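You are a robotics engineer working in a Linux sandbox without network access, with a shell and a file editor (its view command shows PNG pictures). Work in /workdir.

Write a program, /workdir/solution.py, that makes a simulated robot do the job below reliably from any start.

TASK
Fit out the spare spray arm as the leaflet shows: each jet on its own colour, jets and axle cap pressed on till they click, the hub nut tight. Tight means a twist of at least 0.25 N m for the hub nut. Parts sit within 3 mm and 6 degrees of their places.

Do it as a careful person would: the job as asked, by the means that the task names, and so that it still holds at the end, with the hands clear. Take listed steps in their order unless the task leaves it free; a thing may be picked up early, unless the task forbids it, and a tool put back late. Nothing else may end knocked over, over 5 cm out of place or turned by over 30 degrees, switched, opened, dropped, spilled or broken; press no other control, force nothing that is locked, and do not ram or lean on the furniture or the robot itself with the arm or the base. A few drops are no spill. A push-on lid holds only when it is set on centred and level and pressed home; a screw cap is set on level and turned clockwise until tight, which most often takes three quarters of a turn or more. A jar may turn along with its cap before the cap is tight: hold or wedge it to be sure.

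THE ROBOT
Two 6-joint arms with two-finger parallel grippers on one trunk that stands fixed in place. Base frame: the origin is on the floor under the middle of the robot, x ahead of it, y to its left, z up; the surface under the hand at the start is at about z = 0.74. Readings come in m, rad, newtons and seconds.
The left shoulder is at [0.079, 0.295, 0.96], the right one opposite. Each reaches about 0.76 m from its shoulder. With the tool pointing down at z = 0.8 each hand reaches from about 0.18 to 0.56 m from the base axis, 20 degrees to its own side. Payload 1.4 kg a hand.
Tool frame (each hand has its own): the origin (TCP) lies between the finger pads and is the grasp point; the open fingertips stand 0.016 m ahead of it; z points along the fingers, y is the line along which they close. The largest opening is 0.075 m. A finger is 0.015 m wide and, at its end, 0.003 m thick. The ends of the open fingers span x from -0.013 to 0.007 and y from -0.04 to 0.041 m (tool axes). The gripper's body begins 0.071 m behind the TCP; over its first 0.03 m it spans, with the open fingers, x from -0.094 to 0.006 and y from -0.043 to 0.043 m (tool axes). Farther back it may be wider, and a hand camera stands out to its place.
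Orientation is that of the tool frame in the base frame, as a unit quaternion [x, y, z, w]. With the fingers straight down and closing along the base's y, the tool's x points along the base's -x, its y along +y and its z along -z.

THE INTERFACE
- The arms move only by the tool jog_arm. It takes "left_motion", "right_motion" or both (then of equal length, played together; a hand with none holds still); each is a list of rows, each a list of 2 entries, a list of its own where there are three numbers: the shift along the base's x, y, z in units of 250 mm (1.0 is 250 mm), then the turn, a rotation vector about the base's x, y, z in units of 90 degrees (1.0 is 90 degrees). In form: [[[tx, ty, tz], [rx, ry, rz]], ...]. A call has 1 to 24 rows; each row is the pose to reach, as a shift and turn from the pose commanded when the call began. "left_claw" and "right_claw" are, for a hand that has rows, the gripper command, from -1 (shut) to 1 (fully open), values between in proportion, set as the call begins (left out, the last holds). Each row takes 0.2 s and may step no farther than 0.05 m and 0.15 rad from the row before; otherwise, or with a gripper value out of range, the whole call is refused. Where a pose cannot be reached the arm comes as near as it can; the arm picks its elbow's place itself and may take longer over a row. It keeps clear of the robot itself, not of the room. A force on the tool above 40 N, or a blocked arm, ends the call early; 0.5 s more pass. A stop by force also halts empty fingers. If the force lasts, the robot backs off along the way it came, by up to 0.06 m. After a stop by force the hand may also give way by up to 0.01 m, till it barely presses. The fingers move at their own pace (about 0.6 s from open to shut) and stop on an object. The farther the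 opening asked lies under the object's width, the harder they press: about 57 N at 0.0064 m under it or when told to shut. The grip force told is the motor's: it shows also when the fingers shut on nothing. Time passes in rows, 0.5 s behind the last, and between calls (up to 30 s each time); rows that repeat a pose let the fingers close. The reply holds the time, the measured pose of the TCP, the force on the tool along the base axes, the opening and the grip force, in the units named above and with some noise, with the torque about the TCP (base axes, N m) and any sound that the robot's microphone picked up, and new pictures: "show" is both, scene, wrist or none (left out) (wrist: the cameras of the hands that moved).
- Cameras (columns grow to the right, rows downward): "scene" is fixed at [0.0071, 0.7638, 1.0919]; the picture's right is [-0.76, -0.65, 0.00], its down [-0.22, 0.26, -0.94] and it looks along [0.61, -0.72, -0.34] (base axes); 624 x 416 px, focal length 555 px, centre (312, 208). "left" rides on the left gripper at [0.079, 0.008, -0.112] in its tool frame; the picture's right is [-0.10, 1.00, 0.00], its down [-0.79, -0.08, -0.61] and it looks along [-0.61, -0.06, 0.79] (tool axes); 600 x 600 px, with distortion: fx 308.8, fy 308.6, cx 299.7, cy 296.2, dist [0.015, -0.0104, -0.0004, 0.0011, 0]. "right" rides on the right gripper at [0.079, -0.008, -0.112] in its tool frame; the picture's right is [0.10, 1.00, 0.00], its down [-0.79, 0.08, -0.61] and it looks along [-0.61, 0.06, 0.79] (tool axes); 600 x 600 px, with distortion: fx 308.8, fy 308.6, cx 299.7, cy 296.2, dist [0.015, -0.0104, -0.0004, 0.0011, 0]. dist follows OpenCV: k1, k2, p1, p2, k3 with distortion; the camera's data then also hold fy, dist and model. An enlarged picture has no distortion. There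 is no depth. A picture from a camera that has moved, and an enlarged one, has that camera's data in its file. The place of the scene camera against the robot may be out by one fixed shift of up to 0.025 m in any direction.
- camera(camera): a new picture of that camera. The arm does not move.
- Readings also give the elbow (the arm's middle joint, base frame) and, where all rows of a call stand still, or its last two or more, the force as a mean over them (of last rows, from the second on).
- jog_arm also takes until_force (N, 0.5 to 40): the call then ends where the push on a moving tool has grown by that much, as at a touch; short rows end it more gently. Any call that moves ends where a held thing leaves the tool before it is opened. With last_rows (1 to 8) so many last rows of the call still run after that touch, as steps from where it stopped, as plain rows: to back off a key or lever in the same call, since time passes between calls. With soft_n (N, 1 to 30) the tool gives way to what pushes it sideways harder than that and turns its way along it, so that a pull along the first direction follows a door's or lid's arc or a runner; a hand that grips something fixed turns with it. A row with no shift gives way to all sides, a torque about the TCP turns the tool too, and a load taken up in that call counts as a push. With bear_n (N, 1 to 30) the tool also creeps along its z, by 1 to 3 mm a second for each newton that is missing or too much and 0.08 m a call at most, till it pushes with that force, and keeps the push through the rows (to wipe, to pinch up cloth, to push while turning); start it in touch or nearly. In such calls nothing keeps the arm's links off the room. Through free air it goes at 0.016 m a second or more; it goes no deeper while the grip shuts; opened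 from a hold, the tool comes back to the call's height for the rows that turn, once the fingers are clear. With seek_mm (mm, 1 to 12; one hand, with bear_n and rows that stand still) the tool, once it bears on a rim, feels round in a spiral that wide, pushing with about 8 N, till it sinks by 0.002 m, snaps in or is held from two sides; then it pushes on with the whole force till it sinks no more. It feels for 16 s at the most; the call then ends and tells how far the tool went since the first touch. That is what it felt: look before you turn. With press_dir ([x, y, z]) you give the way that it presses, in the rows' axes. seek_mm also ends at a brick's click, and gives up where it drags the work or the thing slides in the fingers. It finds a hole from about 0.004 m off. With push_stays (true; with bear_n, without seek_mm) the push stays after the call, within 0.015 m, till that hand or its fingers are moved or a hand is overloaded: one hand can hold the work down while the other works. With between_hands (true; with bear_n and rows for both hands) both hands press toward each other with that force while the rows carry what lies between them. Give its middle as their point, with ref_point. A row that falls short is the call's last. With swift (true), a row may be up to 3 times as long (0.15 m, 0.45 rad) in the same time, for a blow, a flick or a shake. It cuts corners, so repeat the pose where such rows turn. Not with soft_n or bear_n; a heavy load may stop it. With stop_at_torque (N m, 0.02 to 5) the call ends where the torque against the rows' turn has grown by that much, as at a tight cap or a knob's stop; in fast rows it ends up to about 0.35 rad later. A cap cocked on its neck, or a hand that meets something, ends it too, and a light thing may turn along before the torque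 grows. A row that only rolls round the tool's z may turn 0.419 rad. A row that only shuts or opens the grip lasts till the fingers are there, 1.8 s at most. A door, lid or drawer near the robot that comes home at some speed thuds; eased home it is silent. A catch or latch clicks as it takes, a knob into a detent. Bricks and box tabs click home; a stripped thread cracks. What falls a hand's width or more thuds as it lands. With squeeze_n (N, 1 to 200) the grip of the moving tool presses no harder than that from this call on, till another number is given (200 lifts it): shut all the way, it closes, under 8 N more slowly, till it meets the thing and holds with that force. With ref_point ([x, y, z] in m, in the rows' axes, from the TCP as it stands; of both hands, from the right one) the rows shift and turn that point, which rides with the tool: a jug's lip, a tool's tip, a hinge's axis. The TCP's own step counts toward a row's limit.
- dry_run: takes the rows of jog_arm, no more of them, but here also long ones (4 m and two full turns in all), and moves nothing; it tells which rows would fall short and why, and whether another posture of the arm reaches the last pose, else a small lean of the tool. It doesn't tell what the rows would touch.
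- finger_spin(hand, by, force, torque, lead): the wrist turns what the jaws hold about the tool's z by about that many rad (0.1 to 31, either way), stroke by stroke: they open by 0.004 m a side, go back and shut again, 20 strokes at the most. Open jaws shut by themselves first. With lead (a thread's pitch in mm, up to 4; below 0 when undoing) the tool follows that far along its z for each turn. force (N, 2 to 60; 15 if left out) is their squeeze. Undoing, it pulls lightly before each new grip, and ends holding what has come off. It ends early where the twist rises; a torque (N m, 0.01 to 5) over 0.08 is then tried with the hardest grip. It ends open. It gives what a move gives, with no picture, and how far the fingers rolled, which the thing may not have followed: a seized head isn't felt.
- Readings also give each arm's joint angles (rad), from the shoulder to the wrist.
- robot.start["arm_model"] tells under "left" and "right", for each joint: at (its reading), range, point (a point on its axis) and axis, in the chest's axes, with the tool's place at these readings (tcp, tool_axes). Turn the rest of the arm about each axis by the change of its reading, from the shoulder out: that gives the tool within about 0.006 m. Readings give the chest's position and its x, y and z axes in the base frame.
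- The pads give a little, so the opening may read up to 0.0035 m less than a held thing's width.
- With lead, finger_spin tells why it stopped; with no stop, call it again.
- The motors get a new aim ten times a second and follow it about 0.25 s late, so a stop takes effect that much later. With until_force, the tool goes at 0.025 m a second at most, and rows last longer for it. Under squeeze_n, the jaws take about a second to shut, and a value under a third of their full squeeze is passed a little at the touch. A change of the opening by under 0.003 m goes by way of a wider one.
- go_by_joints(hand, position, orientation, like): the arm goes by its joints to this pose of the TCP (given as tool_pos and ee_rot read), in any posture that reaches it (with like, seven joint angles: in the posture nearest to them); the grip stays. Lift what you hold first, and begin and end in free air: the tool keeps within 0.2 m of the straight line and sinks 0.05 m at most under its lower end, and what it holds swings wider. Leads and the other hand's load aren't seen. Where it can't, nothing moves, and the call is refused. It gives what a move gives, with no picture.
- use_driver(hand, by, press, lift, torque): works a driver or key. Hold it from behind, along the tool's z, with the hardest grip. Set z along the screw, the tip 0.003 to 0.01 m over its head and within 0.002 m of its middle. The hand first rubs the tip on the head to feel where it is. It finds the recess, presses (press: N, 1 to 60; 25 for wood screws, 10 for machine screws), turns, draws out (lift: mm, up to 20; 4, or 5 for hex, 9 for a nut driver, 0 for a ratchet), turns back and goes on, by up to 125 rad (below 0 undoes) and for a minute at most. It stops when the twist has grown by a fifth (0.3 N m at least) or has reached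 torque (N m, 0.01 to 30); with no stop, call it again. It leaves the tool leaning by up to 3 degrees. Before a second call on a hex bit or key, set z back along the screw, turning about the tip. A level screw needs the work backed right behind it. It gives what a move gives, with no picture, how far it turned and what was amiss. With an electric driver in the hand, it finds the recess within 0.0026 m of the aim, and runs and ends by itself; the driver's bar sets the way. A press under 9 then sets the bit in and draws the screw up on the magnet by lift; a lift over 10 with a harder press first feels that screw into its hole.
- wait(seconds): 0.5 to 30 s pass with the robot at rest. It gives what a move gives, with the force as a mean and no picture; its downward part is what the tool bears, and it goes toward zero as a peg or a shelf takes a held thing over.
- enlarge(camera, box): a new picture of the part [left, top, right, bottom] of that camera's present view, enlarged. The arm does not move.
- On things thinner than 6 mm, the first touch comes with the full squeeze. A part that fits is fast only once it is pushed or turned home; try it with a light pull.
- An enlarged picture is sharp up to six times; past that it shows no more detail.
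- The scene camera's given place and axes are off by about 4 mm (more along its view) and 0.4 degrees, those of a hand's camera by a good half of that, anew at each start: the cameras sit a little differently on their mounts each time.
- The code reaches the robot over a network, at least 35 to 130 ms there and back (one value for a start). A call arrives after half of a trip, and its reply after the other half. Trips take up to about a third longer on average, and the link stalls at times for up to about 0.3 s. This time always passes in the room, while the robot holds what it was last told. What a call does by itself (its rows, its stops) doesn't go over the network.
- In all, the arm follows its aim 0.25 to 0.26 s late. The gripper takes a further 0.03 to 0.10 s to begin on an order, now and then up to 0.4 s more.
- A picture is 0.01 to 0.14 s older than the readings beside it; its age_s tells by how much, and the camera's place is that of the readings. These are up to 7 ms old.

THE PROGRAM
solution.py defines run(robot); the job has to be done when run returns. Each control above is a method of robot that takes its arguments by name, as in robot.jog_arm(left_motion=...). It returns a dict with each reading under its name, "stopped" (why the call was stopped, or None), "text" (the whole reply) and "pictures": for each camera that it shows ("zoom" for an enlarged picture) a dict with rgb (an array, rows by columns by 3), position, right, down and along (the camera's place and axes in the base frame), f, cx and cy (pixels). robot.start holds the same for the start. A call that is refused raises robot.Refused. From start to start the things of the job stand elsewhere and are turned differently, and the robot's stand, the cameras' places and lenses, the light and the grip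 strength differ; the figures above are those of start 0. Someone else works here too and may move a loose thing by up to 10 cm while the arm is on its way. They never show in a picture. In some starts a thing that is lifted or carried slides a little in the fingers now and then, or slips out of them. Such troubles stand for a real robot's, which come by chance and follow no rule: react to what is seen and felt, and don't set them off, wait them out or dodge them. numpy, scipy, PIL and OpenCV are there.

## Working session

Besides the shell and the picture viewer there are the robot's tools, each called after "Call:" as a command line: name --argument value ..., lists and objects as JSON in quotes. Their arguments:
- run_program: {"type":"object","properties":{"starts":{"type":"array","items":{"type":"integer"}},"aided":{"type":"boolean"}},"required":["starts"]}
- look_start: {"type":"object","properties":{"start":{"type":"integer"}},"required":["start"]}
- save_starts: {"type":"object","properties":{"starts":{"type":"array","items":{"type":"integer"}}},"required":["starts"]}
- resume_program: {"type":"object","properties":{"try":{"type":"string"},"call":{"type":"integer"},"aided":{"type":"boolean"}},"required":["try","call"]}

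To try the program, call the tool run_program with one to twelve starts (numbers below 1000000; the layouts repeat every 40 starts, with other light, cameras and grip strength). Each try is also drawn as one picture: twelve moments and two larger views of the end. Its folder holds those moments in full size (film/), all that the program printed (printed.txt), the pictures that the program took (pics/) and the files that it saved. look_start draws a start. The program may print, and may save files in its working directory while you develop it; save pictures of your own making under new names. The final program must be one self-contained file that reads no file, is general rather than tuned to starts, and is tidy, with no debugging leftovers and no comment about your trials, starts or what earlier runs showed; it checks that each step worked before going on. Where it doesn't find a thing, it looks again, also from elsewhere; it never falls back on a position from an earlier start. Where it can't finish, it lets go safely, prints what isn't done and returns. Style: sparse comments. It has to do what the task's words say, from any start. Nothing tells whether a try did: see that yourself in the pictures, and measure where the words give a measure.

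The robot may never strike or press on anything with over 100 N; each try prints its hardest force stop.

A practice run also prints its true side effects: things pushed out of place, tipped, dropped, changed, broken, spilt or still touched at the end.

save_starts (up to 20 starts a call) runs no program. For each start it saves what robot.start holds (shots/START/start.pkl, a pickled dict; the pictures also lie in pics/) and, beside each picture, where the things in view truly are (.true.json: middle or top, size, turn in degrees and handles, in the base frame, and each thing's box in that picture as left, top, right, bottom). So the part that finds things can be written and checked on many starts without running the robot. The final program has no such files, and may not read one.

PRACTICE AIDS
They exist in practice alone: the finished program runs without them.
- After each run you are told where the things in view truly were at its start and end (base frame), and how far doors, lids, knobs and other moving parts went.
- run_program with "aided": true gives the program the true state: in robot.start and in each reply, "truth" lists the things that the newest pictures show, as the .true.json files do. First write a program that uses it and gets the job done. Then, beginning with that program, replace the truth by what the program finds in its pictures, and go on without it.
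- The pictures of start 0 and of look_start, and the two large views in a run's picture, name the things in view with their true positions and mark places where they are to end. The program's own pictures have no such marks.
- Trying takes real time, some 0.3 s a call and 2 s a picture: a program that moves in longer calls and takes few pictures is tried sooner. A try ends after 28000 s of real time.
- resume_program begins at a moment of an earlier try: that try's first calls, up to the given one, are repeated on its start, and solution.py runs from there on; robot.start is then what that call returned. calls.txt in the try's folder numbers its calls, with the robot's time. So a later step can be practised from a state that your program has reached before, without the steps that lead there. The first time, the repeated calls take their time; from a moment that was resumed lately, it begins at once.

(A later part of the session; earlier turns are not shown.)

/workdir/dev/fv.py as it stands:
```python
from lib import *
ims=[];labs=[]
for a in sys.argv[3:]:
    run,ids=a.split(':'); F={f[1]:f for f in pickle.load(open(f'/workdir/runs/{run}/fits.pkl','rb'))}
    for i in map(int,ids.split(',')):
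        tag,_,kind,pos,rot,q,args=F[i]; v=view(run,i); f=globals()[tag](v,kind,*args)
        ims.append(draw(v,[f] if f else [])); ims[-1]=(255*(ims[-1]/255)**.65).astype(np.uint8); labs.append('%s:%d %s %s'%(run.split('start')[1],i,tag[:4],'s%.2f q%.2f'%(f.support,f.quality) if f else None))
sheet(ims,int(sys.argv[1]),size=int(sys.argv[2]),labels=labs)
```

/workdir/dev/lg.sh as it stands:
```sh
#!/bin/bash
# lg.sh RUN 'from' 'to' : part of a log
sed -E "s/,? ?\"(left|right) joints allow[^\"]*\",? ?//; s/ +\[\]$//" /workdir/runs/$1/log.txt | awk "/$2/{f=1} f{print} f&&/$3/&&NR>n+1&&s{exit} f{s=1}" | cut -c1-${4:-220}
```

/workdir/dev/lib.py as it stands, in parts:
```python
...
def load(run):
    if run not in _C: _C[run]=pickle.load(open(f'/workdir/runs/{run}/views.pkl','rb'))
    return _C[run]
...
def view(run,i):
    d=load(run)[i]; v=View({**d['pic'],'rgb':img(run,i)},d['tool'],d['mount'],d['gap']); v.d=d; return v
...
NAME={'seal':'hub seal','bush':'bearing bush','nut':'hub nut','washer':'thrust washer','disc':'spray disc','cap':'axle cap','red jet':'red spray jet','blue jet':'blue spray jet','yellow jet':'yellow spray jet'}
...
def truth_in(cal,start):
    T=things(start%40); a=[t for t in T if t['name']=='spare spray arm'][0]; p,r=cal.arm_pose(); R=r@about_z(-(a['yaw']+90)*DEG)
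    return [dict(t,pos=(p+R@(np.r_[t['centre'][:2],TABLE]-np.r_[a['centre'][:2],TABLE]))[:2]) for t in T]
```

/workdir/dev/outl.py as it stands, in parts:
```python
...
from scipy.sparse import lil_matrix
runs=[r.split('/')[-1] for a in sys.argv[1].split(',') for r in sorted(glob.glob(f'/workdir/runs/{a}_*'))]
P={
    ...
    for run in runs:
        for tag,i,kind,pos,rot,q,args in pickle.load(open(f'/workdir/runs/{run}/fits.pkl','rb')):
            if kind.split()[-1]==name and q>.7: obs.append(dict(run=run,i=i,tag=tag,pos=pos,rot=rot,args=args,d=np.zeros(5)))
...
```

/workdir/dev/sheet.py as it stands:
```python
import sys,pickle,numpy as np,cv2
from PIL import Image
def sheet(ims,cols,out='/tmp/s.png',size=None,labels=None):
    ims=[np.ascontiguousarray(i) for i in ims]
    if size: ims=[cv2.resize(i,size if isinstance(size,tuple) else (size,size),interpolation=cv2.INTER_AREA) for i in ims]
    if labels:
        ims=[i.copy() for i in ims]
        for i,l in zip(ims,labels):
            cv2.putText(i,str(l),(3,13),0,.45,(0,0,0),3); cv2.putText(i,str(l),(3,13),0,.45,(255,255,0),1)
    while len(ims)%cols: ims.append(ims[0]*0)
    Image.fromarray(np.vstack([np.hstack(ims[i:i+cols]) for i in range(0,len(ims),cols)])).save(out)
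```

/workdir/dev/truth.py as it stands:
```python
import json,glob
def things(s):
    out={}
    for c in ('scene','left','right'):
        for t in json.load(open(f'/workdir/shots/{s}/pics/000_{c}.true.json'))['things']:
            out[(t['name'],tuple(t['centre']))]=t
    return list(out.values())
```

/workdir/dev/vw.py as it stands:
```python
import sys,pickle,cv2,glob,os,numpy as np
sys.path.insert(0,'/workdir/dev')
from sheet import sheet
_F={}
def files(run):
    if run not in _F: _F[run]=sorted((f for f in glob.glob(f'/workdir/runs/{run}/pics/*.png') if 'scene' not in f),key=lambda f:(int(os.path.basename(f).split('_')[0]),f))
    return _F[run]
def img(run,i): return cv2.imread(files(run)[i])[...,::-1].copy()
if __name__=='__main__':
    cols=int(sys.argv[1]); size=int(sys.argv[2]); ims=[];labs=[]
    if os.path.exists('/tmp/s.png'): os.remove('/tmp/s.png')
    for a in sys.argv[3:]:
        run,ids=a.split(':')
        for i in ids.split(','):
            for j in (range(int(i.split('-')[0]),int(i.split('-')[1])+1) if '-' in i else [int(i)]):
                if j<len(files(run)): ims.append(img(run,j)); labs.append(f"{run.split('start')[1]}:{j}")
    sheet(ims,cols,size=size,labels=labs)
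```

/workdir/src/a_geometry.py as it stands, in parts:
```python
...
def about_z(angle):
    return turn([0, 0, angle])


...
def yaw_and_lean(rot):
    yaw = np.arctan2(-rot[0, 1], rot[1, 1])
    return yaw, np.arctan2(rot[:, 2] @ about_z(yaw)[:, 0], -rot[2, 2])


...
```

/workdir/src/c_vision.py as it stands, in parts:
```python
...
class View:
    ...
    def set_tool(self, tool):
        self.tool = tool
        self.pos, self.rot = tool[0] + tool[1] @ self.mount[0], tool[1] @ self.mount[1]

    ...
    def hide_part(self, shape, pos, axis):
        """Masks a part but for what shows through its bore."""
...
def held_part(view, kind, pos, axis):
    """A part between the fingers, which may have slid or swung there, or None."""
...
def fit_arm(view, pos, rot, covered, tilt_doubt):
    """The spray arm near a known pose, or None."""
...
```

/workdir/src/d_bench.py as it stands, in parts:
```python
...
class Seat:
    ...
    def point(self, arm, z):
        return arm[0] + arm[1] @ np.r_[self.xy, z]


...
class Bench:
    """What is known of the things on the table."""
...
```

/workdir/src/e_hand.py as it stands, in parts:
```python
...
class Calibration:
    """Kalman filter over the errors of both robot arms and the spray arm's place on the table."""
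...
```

```bash
cd /workdir
dev/lg.sh 012_start8 '>fill seat.red jet -197' 'measure_load' 190 | sed -E 's/^! //' | grep -v "n3 (27"; dev/lg.sh 012_start30 '>fill seat.red jet -197' 'measure_load' 150 | sed -E 's/^! //'
```

```text
>fill seat[red jet -197] t456 c477
 plan_pick red jet(218.0,169.2,739.9) w0.81 seat[red jet -197] = [R -0.150 -0.175 None] 
r 465.3 n16 (219.1,168.5,820.7) (-8.4,-9.8) lag(0.7,-0.6,0.8) (-0.0,-0.2,0.2) F(1.3,2.5,1.2) M(-0.01,-0.03,0.04) gap(48.6)
r 467.3 n4 (217.7,171.0,790.9) (-8.4,-10.1) lag(-0.6,-0.9,-2.1) (-0.1,0.1,0.2) F(6.3,11.7,-2.9) M(-0.05,-0.03,0.07) gap(28.6)
 resting_part v70 red jet (217.8,172.0,747.9) [0.740] = fit(218.6,172.4,742.9)(0.00,-0.00,1.00) s0.93 n148 q0.95 
 plan_pick red jet(218.6,172.4,742.9) w1.00 seat[red jet -197] = [R 0.898 0.087 None] 
r 471.8 n12 (218.3,171.6,791.5) (50.9,4.5) lag(0.3,-0.0,-1.0) (-0.3,0.4,-0.5) F(4.2,13.8,-1.8) M(-0.07,0.06,-0.08) gap(28.6)
 resting_part v71 red jet (218.6,172.4,750.9) [0.740] = fit(220.3,172.6,741.9)(0.00,0.00,1.00) s0.97 n145 q0.98 
 plan_pick red jet(220.3,172.6,741.9) w1.00 seat[red jet -197] = [R 0.895 0.087 None] 
 >pick R red jet(220.3,172.6,741.9) w1.00 0.895 0.087 t472 c508
r 474.6 n5 (219.2,171.7,767.9) (51.0,4.9) lag(-0.5,-0.1,1.6) (0.1,0.3,-0.2) F(2.0,2.2,1.8) M(-0.05,0.03,-0.02) gap(28.6)
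r 475.5 n1 (219.5,171.9,765.7) (50.9,4.9) lag(-0.5,0.0,2.4) (0.0,0.2,-0.3) F(-2.7,-6.4,1.1) M(0.02,0.01,-0.03) gap(28.6)
r 476.3 n1 (219.6,172.1,765.3) (50.9,4.9) lag(-0.5,0.3,5.0) (0.0,0.2,-0.3) F(-3.1,-8.6,1.4) M(-0.01,0.03,-0.03) gap(28.6)  out of reach ["right hand out of reach, approached as far as the 
SETBACK in pick R red jet(220.3,172.6,741.9) w1.00 0.895 0.087 : the fingers came down on something beside the red jet t476
 >free_hands  t476 c511
 plan_pick red jet(220.3,172.6,741.9) w1.00 seat[red jet -197] = [R 1.244 0.175 None] 
r 479.2 n6 (220.1,169.4,817.7) (71.2,9.7) lag(0.3,-1.6,-4.0) (-0.4,-0.2,-0.1) F(2.7,11.0,-0.3) M(-0.08,0.01,-0.02) gap(48.6)
r 480.7 n3 (219.8,171.1,807.0) (71.5,9.8) lag(1.1,-0.2,14.3) (-0.3,-0.2,0.2) F(-1.3,-0.8,1.8) M(-0.01,0.00,0.01) gap(28.6)  out of reach ["right hand out of reach, approached as far as the
 >free_hands  t481 c516
 plan_pick red jet(219.3,172.7,741.9) w1.00 seat[red jet -197] = [R 1.246 0.175 None] 
r 483.1 n3 (219.3,169.9,817.5) (71.4,10.1) lag(0.6,-1.1,-4.1) (0.1,-0.1,0.0) F(0.1,0.1,-2.3) M(0.01,-0.05,-0.02) gap(48.6)
r 484.6 n3 (218.4,167.3,806.4) (71.5,10.0) lag(0.2,-3.7,13.6) (-0.0,-0.0,0.1) F(2.2,7.2,0.1) M(-0.08,-0.02,-0.01) gap(28.6)  out of reach ["right hand out of reach, approached as far as th
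 >free_hands  t485 c521
 plan_pick red jet(218.9,172.4,741.9) w1.00 seat[red jet -197] = [R 1.246 0.175 None] 
r 487.2 n3 (219.5,171.8,824.0) (71.6,10.2) lag(1.2,1.0,2.4) (0.2,-0.1,0.2) F(-1.9,-7.2,-0.4) M(0.04,-0.04,0.04) gap(48.6)
r 489.3 n6 (222.3,169.8,793.9) (71.8,9.9) lag(4.2,-0.9,1.1) (-0.1,0.1,0.4) F(3.8,12.1,-1.4) M(-0.08,0.05,0.03) gap(28.6)  out of reach ["right hand out of reach, approached as far as the a
 resting_part v75 red jet (218.7,172.2,749.9) [0.740] = fit(217.7,172.9,741.3)(-0.00,0.00,1.00) s0.99 n141 q0.99 
 plan_pick red jet(217.7,172.9,741.3) w1.00 seat[red jet -197] = [R 1.249 0.175 None] 
 >pick R red jet(217.7,172.9,741.3) w1.00 1.249 0.175 t489 c529
r 492.4 n5 (216.8,173.1,770.2) (71.6,10.5) lag(-0.4,1.8,4.2) (0.5,0.1,0.0) F(0.4,0.4,2.3) M(-0.06,0.04,0.04) gap(28.6)
r 493.2 n1 (217.3,171.7,765.7) (71.6,10.5) lag(-0.1,1.5,2.7) (0.5,0.1,0.0) F(1.5,2.9,1.9) M(-0.05,0.05,0.04) gap(28.6)
r 494.0 n1 (217.9,171.1,762.9) (71.4,10.5) lag(0.6,1.1,2.9) (0.5,0.1,-0.1) F(0.9,1.7,1.5) M(-0.01,0.05,0.00) gap(28.6)
r 494.9 n1 (217.3,170.8,761.5) (71.6,10.5) lag(0.4,0.7,3.3) (0.5,0.1,0.0) F(-0.4,-0.1,1.9) M(-0.04,0.05,0.05) gap(28.6)
r 495.9 n1 (217.8,170.8,760.8) (71.3,10.5) lag(0.9,0.7,2.6) (0.5,0.1,-0.2) F(-2.3,-7.8,0.5) M(-0.02,-0.02,0.04) gap(14.8)
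r 497.1 n3 (217.8,170.8,775.7) (71.3,10.3) lag(1.0,0.5,-2.5) (0.4,0.1,-0.2) F(0.0,0.6,-2.5) M(0.08,0.00,0.04) gap(14.8)
r 502.0 n21 (366.7,-217.8,801.1) (14.3,10.6) lag(0.4,-0.2,2.8) (-0.1,-0.2,-0.8) F(-2.4,-0.1,2.2) M(-0.05,0.11,-0.06) gap(14.8)
  held_part v76 red jet (368.8,-217.4,780.9) (-3.6,3.3,1000.0) = fit(368.3,-217.2,780.7)(0.00,0.01,1.00) s1.00 n78 q1.00 
 measure_load R = None red jet(2.1,0.3,20.4)(-0.19,0.01,-0.98) w1.00
>fill seat[red jet -197] t296 c278
 plan_pick red jet(645.9,71.2,740.3) w0.97 seat[red jet -197] = [L -0.198 0.611 0.611] 
r 301.5 n19 (278.6,-519.5,959.8) (-45.4,0.1) lag(-0.6,-0.3,-0.2) (-0.3,0.1,-0.4) F(-4.5,3.3,-1.8) M(-0.06,0.00,0.00) gap(75.0)
l 307.8 n25 (638.9,72.3,820.3) (-11.1,34.7) lag(-2.3,0.2,0.2) (0.2,0.3,0.2) F(9.4,-4.0,-0.4) M(0.07,0.03,0.03) gap(48.5)
l 309.5 n4 (629.5,81.8,790.6) (-11.1,34.7) lag(-2.1,1.0,-2.2) (0.2,0.3,0.2) F(10.1,-4.1,-1.1) M(0.08,0.07,0.06) gap(28.5)
 resting_part v80 red jet (636.5,79.8,748.3) [0.740] = fit(636.4,80.8,740.5)(0.00,-0.00,1.00) s0.99 n132 q0.99 
 plan_pick red jet(636.4,80.8,740.5) w1.00 seat[red jet -197] = [L -0.189 0.524 0.524] 
 >pick L red jet(636.4,80.8,740.5) w1.00 -0.189 0.524 t310 c284
l 311.6 n5 (631.9,82.6,767.3) (-11.0,30.0) lag(-0.4,1.1,1.8) (0.0,-0.0,-0.2) F(-0.2,0.1,1.4) M(0.08,0.03,0.02) gap(28.5)
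l 312.4 n1 (631.2,81.9,763.0) (-11.0,30.0) lag(-1.2,1.0,0.5) (0.0,-0.0,-0.2) F(-13.6,5.6,2.3) M(0.03,-0.01,0.00) gap(28.5)
l 313.2 n1 (633.9,80.9,761.2) (-11.1,30.3) lag(0.8,0.2,1.4) (-0.1,-0.3,-0.2) F(-9.2,3.4,1.3) M(0.02,-0.04,-0.01) gap(28.5)
l 313.9 n1 (631.8,81.3,757.5) (-11.0,30.0) lag(-0.3,0.2,-1.6) (0.0,-0.0,-0.2) F(12.1,-5.4,-1.9) M(0.04,0.07,-0.01) gap(28.5)
l 314.9 n1 (633.4,80.1,760.4) (-11.1,30.3) lag(1.3,-1.0,1.4) (-0.1,-0.3,-0.2) F(1.1,-0.1,0.1) M(-0.01,-0.04,-0.05) gap(15.0)
l 316.0 n3 (631.7,81.6,776.0) (-11.0,29.9) lag(-0.6,0.6,-3.1) (0.2,0.1,-0.2) F(1.1,-1.2,-3.0) M(-0.03,-0.02,0.00) gap(15.0)
 >set_down L R 0.524 t316 c290
l 319.5 n14 (366.6,2.5,770.1) (-34.4,29.9) lag(0.1,0.5,1.1) (-0.2,0.3,-0.4) F(-0.8,0.7,2.5) M(0.05,0.09,-0.01) gap(15.0)
l 320.3 n1 (365.5,2.1,765.9) (-34.4,29.6) lag(-1.0,0.1,-0.2) (0.0,0.5,-0.3) F(-1.8,2.0,2.2) M(0.03,0.08,-0.04) gap(15.0)
l 321.0 n1 (366.2,1.7,764.4) (-34.4,29.7) lag(-0.3,-0.3,1.3) (-0.0,0.4,-0.3) F(2.3,-0.3,0.5) M(0.05,0.10,-0.01) gap(15.0)
l 321.8 n1 (366.1,1.9,761.6) (-34.3,29.7) lag(-0.4,-0.1,1.5) (-0.0,0.4,-0.2) F(-0.1,0.5,2.9) M(0.05,0.09,-0.01) gap(15.0)
l 322.5 n1 (367.2,0.6,760.1) (-34.4,30.0) lag(0.7,-1.4,3.1) (-0.3,0.2,-0.3) F(-1.1,0.8,7.7) M(0.07,0.09,-0.04) gap(15.0)
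l 323.3 n1 (367.7,0.8,760.4) (-34.4,30.1) lag(1.2,-1.2,1.7) (-0.3,0.1,-0.3) F(-2.2,2.6,5.6) M(0.00,0.03,-0.04) gap(15.0)
l 324.2 n1 (367.7,1.3,759.9) (-34.2,30.2) lag(1.2,-0.7,1.2) (-0.4,0.0,-0.2) F(-1.3,-0.3,3.6) M(0.03,0.04,-0.01) gap(25.0)
l 325.6 n4 (365.5,2.8,787.0) (-34.4,30.1) lag(-1.0,0.7,-1.6) (-0.3,0.1,-0.3) F(1.4,-1.4,-4.3) M(-0.07,-0.07,-0.01) gap(25.0)
 plan_pick red jet(371.5,-1.9,740.0) w1.00 seat[red jet -197] = [R 0.589 0.175 None] 
l 331.5 n24 (278.6,519.6,961.1) (45.3,0.2) lag(-0.6,0.4,1.1) (0.3,0.1,0.3) F(-3.4,-3.2,-1.4) M(0.02,0.00,-0.03) gap(25.0)
r 336.7 n23 (371.0,-2.7,820.6) (33.2,10.2) lag(0.8,0.1,0.8) (0.1,-0.2,-0.5) F(-5.2,-3.3,-0.4) M(0.04,0.01,-0.04) gap(49.0)
r 338.5 n4 (370.1,-0.5,794.5) (33.6,10.3) lag(1.4,-0.2,1.6) (0.2,-0.2,-0.2) F(-0.7,-2.0,1.0) M(0.02,0.04,0.03) gap(29.0)
 resting_part v82 red jet (370.2,0.7,748.0) [0.740] = fit(369.0,1.9,741.0)(0.00,-0.00,1.00) s0.99 n143 q0.99 
 plan_pick red jet(369.0,1.9,741.0) w1.00 seat[red jet -197] = [R 0.599 0.175 None] 
 >pick R red jet(369.0,1.9,741.0) w1.00 0.599 0.175 t338 c303
r 340.7 n5 (368.1,0.9,767.1) (33.9,10.3) lag(0.4,0.0,1.2) (0.1,-0.2,-0.4) F(0.8,-0.2,2.3) M(-0.03,0.05,0.02) gap(29.0)
r 341.4 n1 (368.1,1.1,764.4) (33.9,10.3) lag(0.7,0.2,1.5) (0.1,-0.2,-0.4) F(-1.6,-2.0,3.2) M(-0.04,0.05,-0.02) gap(29.0)
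r 342.2 n1 (367.6,1.3,760.9) (34.0,10.3) lag(0.4,0.5,1.0) (0.1,-0.3,-0.3) F(-0.4,0.6,1.7) M(-0.04,0.07,0.00) gap(29.0)
r 343.1 n1 (368.4,1.5,759.7) (33.9,10.0) lag(1.2,0.7,-0.1) (-0.1,-0.1,-0.4) F(-4.1,-4.0,0.9) M(0.04,0.00,-0.02) gap(14.5)
r 344.3 n3 (366.3,-0.2,777.6) (33.9,9.8) lag(-0.8,-0.9,-2.1) (-0.2,0.1,-0.4) F(0.3,-0.4,-3.2) M(0.01,0.01,0.03) gap(14.5)
r 348.2 n16 (518.6,-289.7,801.6) (1.3,10.2) lag(-0.7,-1.5,3.5) (-0.2,0.0,-0.2) F(0.1,0.7,2.1) M(-0.04,0.08,-0.04) gap(14.5)
  held_part v83 red jet (520.1,-289.7,781.7) (0.6,3.1,1000.0) = fit(520.3,-289.3,782.4)(0.01,0.00,1.00) s0.97 n72 q0.98 
 measure_load R = None red jet(1.7,0.4,19.2)(-0.19,-0.00,-0.98) w1.00
```

```bash
cd /workdir && grep -h "out of reach" runs/012_start*/log.txt | sed -E 's/.*gap\([0-9.]+\)//' | cut -c1-420 | head -4; cat > dev/bias.py <<'E'
# held part vs post: estimate against truth
from lib import *
runs=[r.split('/')[-1] for a in sys.argv[1].split(',') for r in sorted(glob.glob(f'/workdir/runs/{a}_*'))]
out={}
for run in runs:
    V=load(run)
    for tag,i,kind,pos,rot,q,args in pickle.load(open(f'/workdir/runs/{run}/fits.pkl','rb')):
        if tag!='held_part' or i+2>=len(V) or len(sys.argv)>2 and kind.split()[-1] not in sys.argv[2:]: continue
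        v,w=view(run,i),view(run,i+1); T=[t for t in w.d['truth'] if 'yaw' in t]
        a=[t for t in T if t['name']=='spare spray arm']; me=[t for t in T if t['name']==NAME[kind]]
        if not a or not me or norm(v.d['reading'][0]-w.d['reading'][0])>1e-4: continue
        me=max(me,key=lambda t:t['centre'][2]); a=a[0]; c=complex(*a['centre'][:2]); g=np.exp(1j*(a['yaw']+90)*DEG)
        cal=Calibration(); B=Bench(cal); pairs=[(0,c)]
        for s in B.seats:
            for t in T:
                if t is not me and t['name']==NAME[s.kind] and abs(complex(*t['centre'][:2])-c-g*complex(*s.xy))<.004: pairs.append((complex(*s.xy),complex(*t['centre'][:2])))
        seat=min((s for s in B.seats if s.kind==kind),key=lambda s:abs(complex(*me['centre'][:2])-c-g*complex(*s.xy)))
        for s in B.seats[:B.seats.index(seat)]: s.filled=True
        if B.seats.index(seat)>9: B.seats[9].foot=.038
        m,z=np.array(pairs).T; g=((z-z.mean())*np.conj(m-m.mean())).sum()+g*.003; g/=abs(g); post=z.mean()+g*(complex(*seat.xy)-m.mean())
        true=np.array(me['centre'])-[post.real,post.imag,TABLE+seat.top]
        w.set_tool(v.tool); f=held_part(v,kind,*args[:2])
        if not f: print('none',run,i); continue
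        w.hide_part(SHAPES[kind],f.pos,f.rot[:,2]); A=fit_arm(w,*V[i+2]['arm'],B.seats,.004)
        if not A: print('noarm',run,i+1); continue
        est=f.pos+f.rot[:,2]*SHAPES[kind].height/2-seat.point((A.pos,A.rot),seat.top)
        yaw,lean=yaw_and_lean(v.tool[1]); e=(est-true)@about_z(yaw)/MM
        out.setdefault(kind.split()[-1],[]).append((*e,lean/DEG,((f.pos-v.tool[0])@v.tool[1])[1]/MM,(f.rot[:,2]@v.tool[1])[1]/DEG,f.quality,A.support))
        if norm(e[:2])>1.6: print('off',run,i,kind,e,'q%.2f'%f.quality,'arm s%.2f n%d'%(A.support,A.agrees.sum()))
for k,e in out.items(): e=np.array(e); print(k,len(e),'mean',e.mean(0),'std',e.std(0),'minq %.2f %.2f'%tuple(e[:,6:].min(0)))
E
```

```text
  out of reach ['left hand out of reach, approached as far as the arm can: row 6 (row 6: the arm is stretched; short by 0.008 m and 0.0 rad)', "left joints allow a turn about the tool's z of: [2.094, -1.92]"]
  out of reach ["right hand out of reach, approached as far as the arm can: row 1 (row 1: the arm would meet the robot's body; short by 0.003 m and 0.0 rad)", "right joints allow a turn about the tool's z of: [1.745, -0.698]"]
  out of reach ["right hand out of reach, approached as far as the arm can: row 2 (row 2: the arm would meet the robot's body; short by 0.014 m and 0.0 rad)", "right joints allow a turn about the tool's z of: [2.094, -0.524]"]
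  out of reach ["right hand out of reach, approached as far as the arm can: row 2 (row 2: the arm would meet the robot's body; short by 0.015 m and 0.0 rad)", "right joints allow a turn about the tool's z of: [2.094, -0.524]"]
```

```bash
cd /workdir && wc -l src/*.py dev/*.py && cat src/a_geometry.py src/b_shapes.py
```

```text
   139 src/a_geometry.py
   103 src/b_shapes.py
   383 src/c_vision.py
   251 src/d_bench.py
   306 src/e_hand.py
   514 src/f_job.py
    89 dev/ba.py
    59 dev/base0.py
    30 dev/bias.py
    32 dev/col.py
    82 dev/dbg.py
    23 dev/dbg0.py
    23 dev/e1.py
    36 dev/e2.py
    18 dev/e3.py
    70 dev/e4.py
    82 dev/e5.py
    17 dev/e6.py
    13 dev/e7.py
    53 dev/fing.py
     8 dev/fv.py
    19 dev/kerr.py
    23 dev/kin0.py
    33 dev/lib.py
    47 dev/outl.py
    66 dev/prof.py
    11 dev/sheet.py
    17 dev/stiff.py
     7 dev/truth.py
    27 dev/vis0.py
    17 dev/vw.py
  2598 total
"""Fits out the spare spray arm in the leaflet's order, guided by the hand cameras."""
import cv2
import numpy as np
from scipy.ndimage import gaussian_filter1d
from scipy.spatial.transform import Rotation

MM = 1e-3
DEG = np.pi / 180
UP = np.array([0.0, 0.0, 1.0])
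TABLE = 0.74
norm = np.linalg.norm


def turn(vector):
    return cv2.Rodrigues(np.asarray(vector, float))[0]


def turn_of(matrix):
    return Rotation.from_matrix(matrix).as_rotvec()


def about_z(angle):
    return turn([0, 0, angle])


def unit(v):
    return v / np.maximum(norm(v, axis=-1, keepdims=True), 1e-12)


def wrap(angle):
    return (angle + np.pi) % (2 * np.pi) - np.pi


def angle_between(a, b):
    return np.arctan2(norm(np.cross(a, b)), a @ b)


def swing(a, b):
    """The shortest rotation that takes direction a to direction b."""
    return turn(unit(np.cross(a, b) + [1e-9, 0, 0]) * angle_between(a, b))


def grid(*axes):
    return np.stack(np.meshgrid(*axes, indexing="ij"), -1).reshape(-1, len(axes))


# ---------------------------------------------------------------- kinematics

UPPER_ARM, FOREARM, WRIST, ELBOW_BEND = 0.264, 0.2522, 0.074, 0.2402
TOOL = np.array([0.044, 0.0, 0.1663])
JOINT_RANGE = np.array([[-2.583, 3.019], [-1.536, 2.059], [0.035, 3.054],
                        [-1.536, 1.536], [0.035, 3.107], [-2.059, 2.059]])


def shoulder(side):
    return np.array([0.06, 0.3 * side, 0.96])


def tool_rotation(yaw, lean=0.0):
    """Fingers down, then swung forward by lean about the level line along which they close."""
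    return about_z(yaw) @ turn([0, np.pi - lean, 0])


def yaw_and_lean(rot):
    yaw = np.arctan2(-rot[0, 1], rot[1, 1])
    return yaw, np.arctan2(rot[:, 2] @ about_z(yaw)[:, 0], -rot[2, 2])


def bearing(pos, side):
    d = pos - shoulder(side)
    return np.arctan2(d[1], d[0])


def forward(q, side):
    pitches = np.array([q[1], q[1] + q[2] - ELBOW_BEND, q[1] + q[2] + q[3]])
    links = np.array([UPPER_ARM, FOREARM, WRIST])
    base = about_z(-side * q[0])
    rot = (base @ turn([0, pitches[2], 0]) @ turn([side * (np.pi / 2 - q[4]), 0, 0])
           @ about_z(-side * q[5]))
    wrist = base @ [0.02 + links @ np.sin(pitches), 0, links @ np.cos(pitches)]
    return shoulder(side) + wrist + rot @ TOOL, rot


def solve(pos, rot, side):
    """Joint angles for a tool pose, and by how much the arm stays short of its full stretch."""
    w = pos - rot @ TOOL - shoulder(side)
    heading = np.arctan2(w[1], w[0])
    m = about_z(-heading) @ rot
    pitch = np.arctan2(m[0, 2], m[2, 2]) % (2 * np.pi)
    out = np.hypot(w[0], w[1]) - 0.02 - WRIST * np.sin(pitch)
    up = w[2] - WRIST * np.cos(pitch)
    c = np.clip((out**2 + up**2 - UPPER_ARM**2 - FOREARM**2) / (2 * UPPER_ARM * FOREARM), -1, 1)
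    elbow = np.arccos(c)
    lift = np.arctan2(out, up) - np.arctan2(FOREARM * np.sin(elbow), UPPER_ARM + FOREARM * c)
    q = np.array([-side * heading, lift, elbow + ELBOW_BEND, pitch - lift - elbow - ELBOW_BEND,
                  np.pi / 2 + side * np.arcsin(m[1, 2]), -side * np.arctan2(m[1, 0], m[1, 1])])
    return q, UPPER_ARM + FOREARM - np.hypot(out, up)


def gravity_load(q):
    """Rough gravity torques on the three pitch joints."""
    upper = UPPER_ARM * np.sin(q[1])
    fore = FOREARM * np.sin(q[1] + q[2] - ELBOW_BEND)
    hand = 0.12 * np.sin(q[1] + q[2] + q[3])
    return 9.8 * np.array([2.65 * upper + 1.6 * fore + hand, 1.6 * fore + hand, hand])


# An arm's errors: six joint offsets, its mount's turn and shift, and the sag of three joints.
ERROR_MEAN = np.array([0] * 12 + [0.8, 2.5, 5]) * 1e-3
ERROR_SPREAD = np.array([15, 12, 15, 40, 40, 50, 8, 12, 3, 12, 8, 5, 0.6, 3, 5]) * 1e-3
BACKLASH = np.array([1.2, 1.2, 1.5, 2.5, 2.5, 2.5]) * 1e-3


def joint_errors(q, errors):
    return errors[:6] + np.r_[0, errors[12:] * gravity_load(q), 0, 0]


def true_pose(pos, rot, side, errors):
    q = solve(pos, rot, side)[0]
    p, r = forward(q + joint_errors(q, errors), side)
    p += pos - forward(q, side)[0]
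    mount = turn(errors[6:9])
    return shoulder(side) + errors[9:12] + mount @ (p - shoulder(side)), mount @ r


def motor_pose(pos, rot, side, errors):
    p, r = pos, rot
    for _ in range(4):
        got, got_rot = true_pose(p, r, side, errors)
        p, r = p + pos - got, rot @ got_rot.T @ r
    return p, r


def within_reach(pos, rot, side, spare, spare_angle=0.04):
    """Whether a motor pose keeps off the arm's full stretch and off the joint stops."""
    q, slack = solve(pos, rot, side)
    return bool(slack > spare and np.minimum(q - JOINT_RANGE[:, 0], JOINT_RANGE[:, 1] - q).min() > spare_angle)


# ---------------------------------------------------------------- shapes

def circle(radius, z, angles):
    """Points and tangents of a level circle; angles may be a count."""
    if np.isscalar(angles):
        angles = np.arange(angles) * 2 * np.pi / angles
    c, s = np.cos(angles), np.sin(angles)
    return np.stack([radius * c, radius * s, z + 0 * c], 1), np.stack([-s, c, 0 * c], 1)


class Shape:
    """A round part. Its outline of (radius, height) in mm runs up the outside and down the bore.

    It is gripped across width, with the fingertips bite above its foot.
    """

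    def __init__(self, outline, width, bite, rough=0.0, reversible=False):
        self.outline = np.array(outline) * MM
        self.faces = np.roll(self.outline, -1, 0) - self.outline
        self.radius, self.height = self.outline.max(0)
        self.bore = self.outline[:, 0].min()
        self.lip = np.flatnonzero(self.outline[:, 1] == self.height)[-1]
        self.width, self.bite, self.rough, self.reversible = width * MM, bite * MM, rough * MM, reversible
        corners = np.round(self.outline * 1e4).astype(np.int32)
        self.section = cv2.erode(cv2.fillPoly(np.zeros((200, 300), np.uint8), [corners], 1, offset=(0, 10)),
                                 np.ones((5, 5)))

    def covers(self, points, eye):
        """Which points the part hides from eye, all in its own frame."""
        rays = unit(eye - points)
        nearest = ((self.height / 2 * UP - points) * rays).sum(1, keepdims=True)
        steps = nearest + np.linspace(-1, 1, 70) * np.hypot(self.radius, self.height / 2)
        along = points[:, None] + rays[:, None] * steps.clip(0.5 * MM)[..., None]
        rows, columns = along[..., 2] * 1e4 + 10.5, np.hypot(along[..., 0], along[..., 1]) * 1e4 + 0.5
        return self.section[rows.clip(0, 199).astype(int), columns.clip(0, 299).astype(int)].any(1)

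    def facing(self, i, eye, angles):
        toward = eye[0] * np.cos(angles) + eye[1] * np.sin(angles)
        return self.faces[i, 1] * (toward - self.outline[i, 0]) > self.faces[i, 0] * (eye[2] - self.outline[i, 1])

    def edges(self, eye, bore=True):
        """Points and tangents of the silhouettes and creases that show from eye."""
        far, heading = np.hypot(eye[0], eye[1]), np.arctan2(eye[1], eye[0])
        edges = []
        for i in range(len(self.outline) if bore else self.lip):
            (r, z), (dr, dz) = self.outline[i], self.faces[i]
            count = max(12, int(64 * r / self.radius)) if r else 0
            angles = heading + np.linspace(0, 2 * np.pi, count, endpoint=False)
            below, above = self.facing(i - 1, eye, angles), self.facing(i, eye, angles)
            sharp = unit(self.faces[i]) @ unit(self.faces[i - 1]) < 0.6
            edges.append(circle(r, z, angles[(below ^ above) | (below & sharp)]))
            graze = (r + dr * (eye[2] - z) / dz) / far if dz > 2 * MM else 1
            if abs(graze) < 1:
                steps = max(1, int(10 * dz / self.radius))
                t = (np.arange(steps)[:, None] + 0.5) / steps
                for a in heading + np.arccos(graze), heading - np.arccos(graze):
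                    along = about_z(a) @ [dr, 0, dz]
                    edges.append((about_z(a) @ [r, 0, z] + t * along, unit(along) + 0 * t))
        points, tangents = (np.vstack(e) for e in zip(*edges))
        seen = ~self.covers(points, eye)
        return points[seen], tangents[seen]

    def skin(self, eye):
        """Points on the outer faces that show from eye."""
        points = []
        for i, (r, z) in enumerate(self.outline + self.faces / 2):
            if i < self.lip or self.faces[i, 0] > 0 == z:
                angles = np.linspace(0, 2 * np.pi, 2 + int(80 * r * norm(self.faces[i]) / self.radius**2))
                points.append(circle(r, z, angles[self.facing(i, eye, angles)])[0])
        return np.vstack(points)

    def hull(self, pos, axis):
        points = np.vstack([circle(r, z, 16)[0] for r, z in self.outline[:self.lip]])
        return points @ swing(UP, axis).T + pos


JET = Shape([(8, 0), (8, 10.5), (6.9, 13.2), (5.1, 16), (2, 16), (2, 9), (4.3, 9), (4.3, 0)], 16, 3)
SHAPES = {
    "red jet": JET, "blue jet": JET, "yellow jet": JET,
    "seal": Shape([(18.7, 0), (20, 1.5), (20, 4.5), (18.7, 6), (14, 6), (12.5, 4.5), (12.5, 1.5), (14, 0)],
                  40, -0.5, reversible=True),
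    "bush": Shape([(22, 0), (22, 2.2), (17.4, 2.2), (17.4, 12), (12.4, 12), (12.4, 0)], 35, 4.5),
    "nut": Shape([(19.6, 0), (20.6, 1), (20.6, 16), (19.6, 17), (13.1, 17), (12.1, 16), (12.1, 1), (13.1, 0)],
                 42, 4.5, rough=0.5, reversible=True),
    "washer": Shape([(13, 0), (13, 4.8), (5.4, 4.8), (5.4, 0)], 26, -0.5, reversible=True),
    "disc": Shape([(28, 0), (28, 8.9), (20, 11.5), (10, 13.7), (5.5, 14), (5.5, 0)], 56, 2),
    "cap": Shape([(11, 0), (11, 11.2), (9.1, 15), (0, 15), (0, 10), (3.9, 10), (3.9, 0)], 22, 3.5),
}

# The spray arm in its own frame: origin under the hub, y along it toward the end with four stubs.
STUBS = np.array([(0, 195), (3, 155), (-4, 115), (6, 72), (-6, -60), (5, -97), (0, -197.5)]) * MM
STUB_KINDS = [c + " jet" for c in ("red", "blue", "yellow", "blue", "yellow", "blue", "red")]
HUB, AXLE = np.zeros(2), np.array([0, -150]) * MM
DECK, STUB_TOP, HUB_TOP, AXLE_TOP = 16 * MM, 26.2 * MM, 53.2 * MM, 47 * MM
RING_RADIUS, DOT_RADIUS, MOUTH_RADIUS = 10 * MM, 1.8 * MM, 7.8 * MM

FINGER = np.array([(-39.1, 0.9, -24.1), (-7.7, 0, 15.9), (5.2, 0, 15.9), (6.4, 2.3, 15.9),
                   (6.6, 7, -11.8), (7, 20.3, -44.6)]) * MM

TINTS = {"red jet": (1, -0.5, -0.5), "blue jet": (-0.7, -0.3, 1), "yellow jet": (0.5, 0.5, -1),
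         "dark": (-0.33, -0.33, -0.33), "tray": (-1.2, 1.8, 0)}
```

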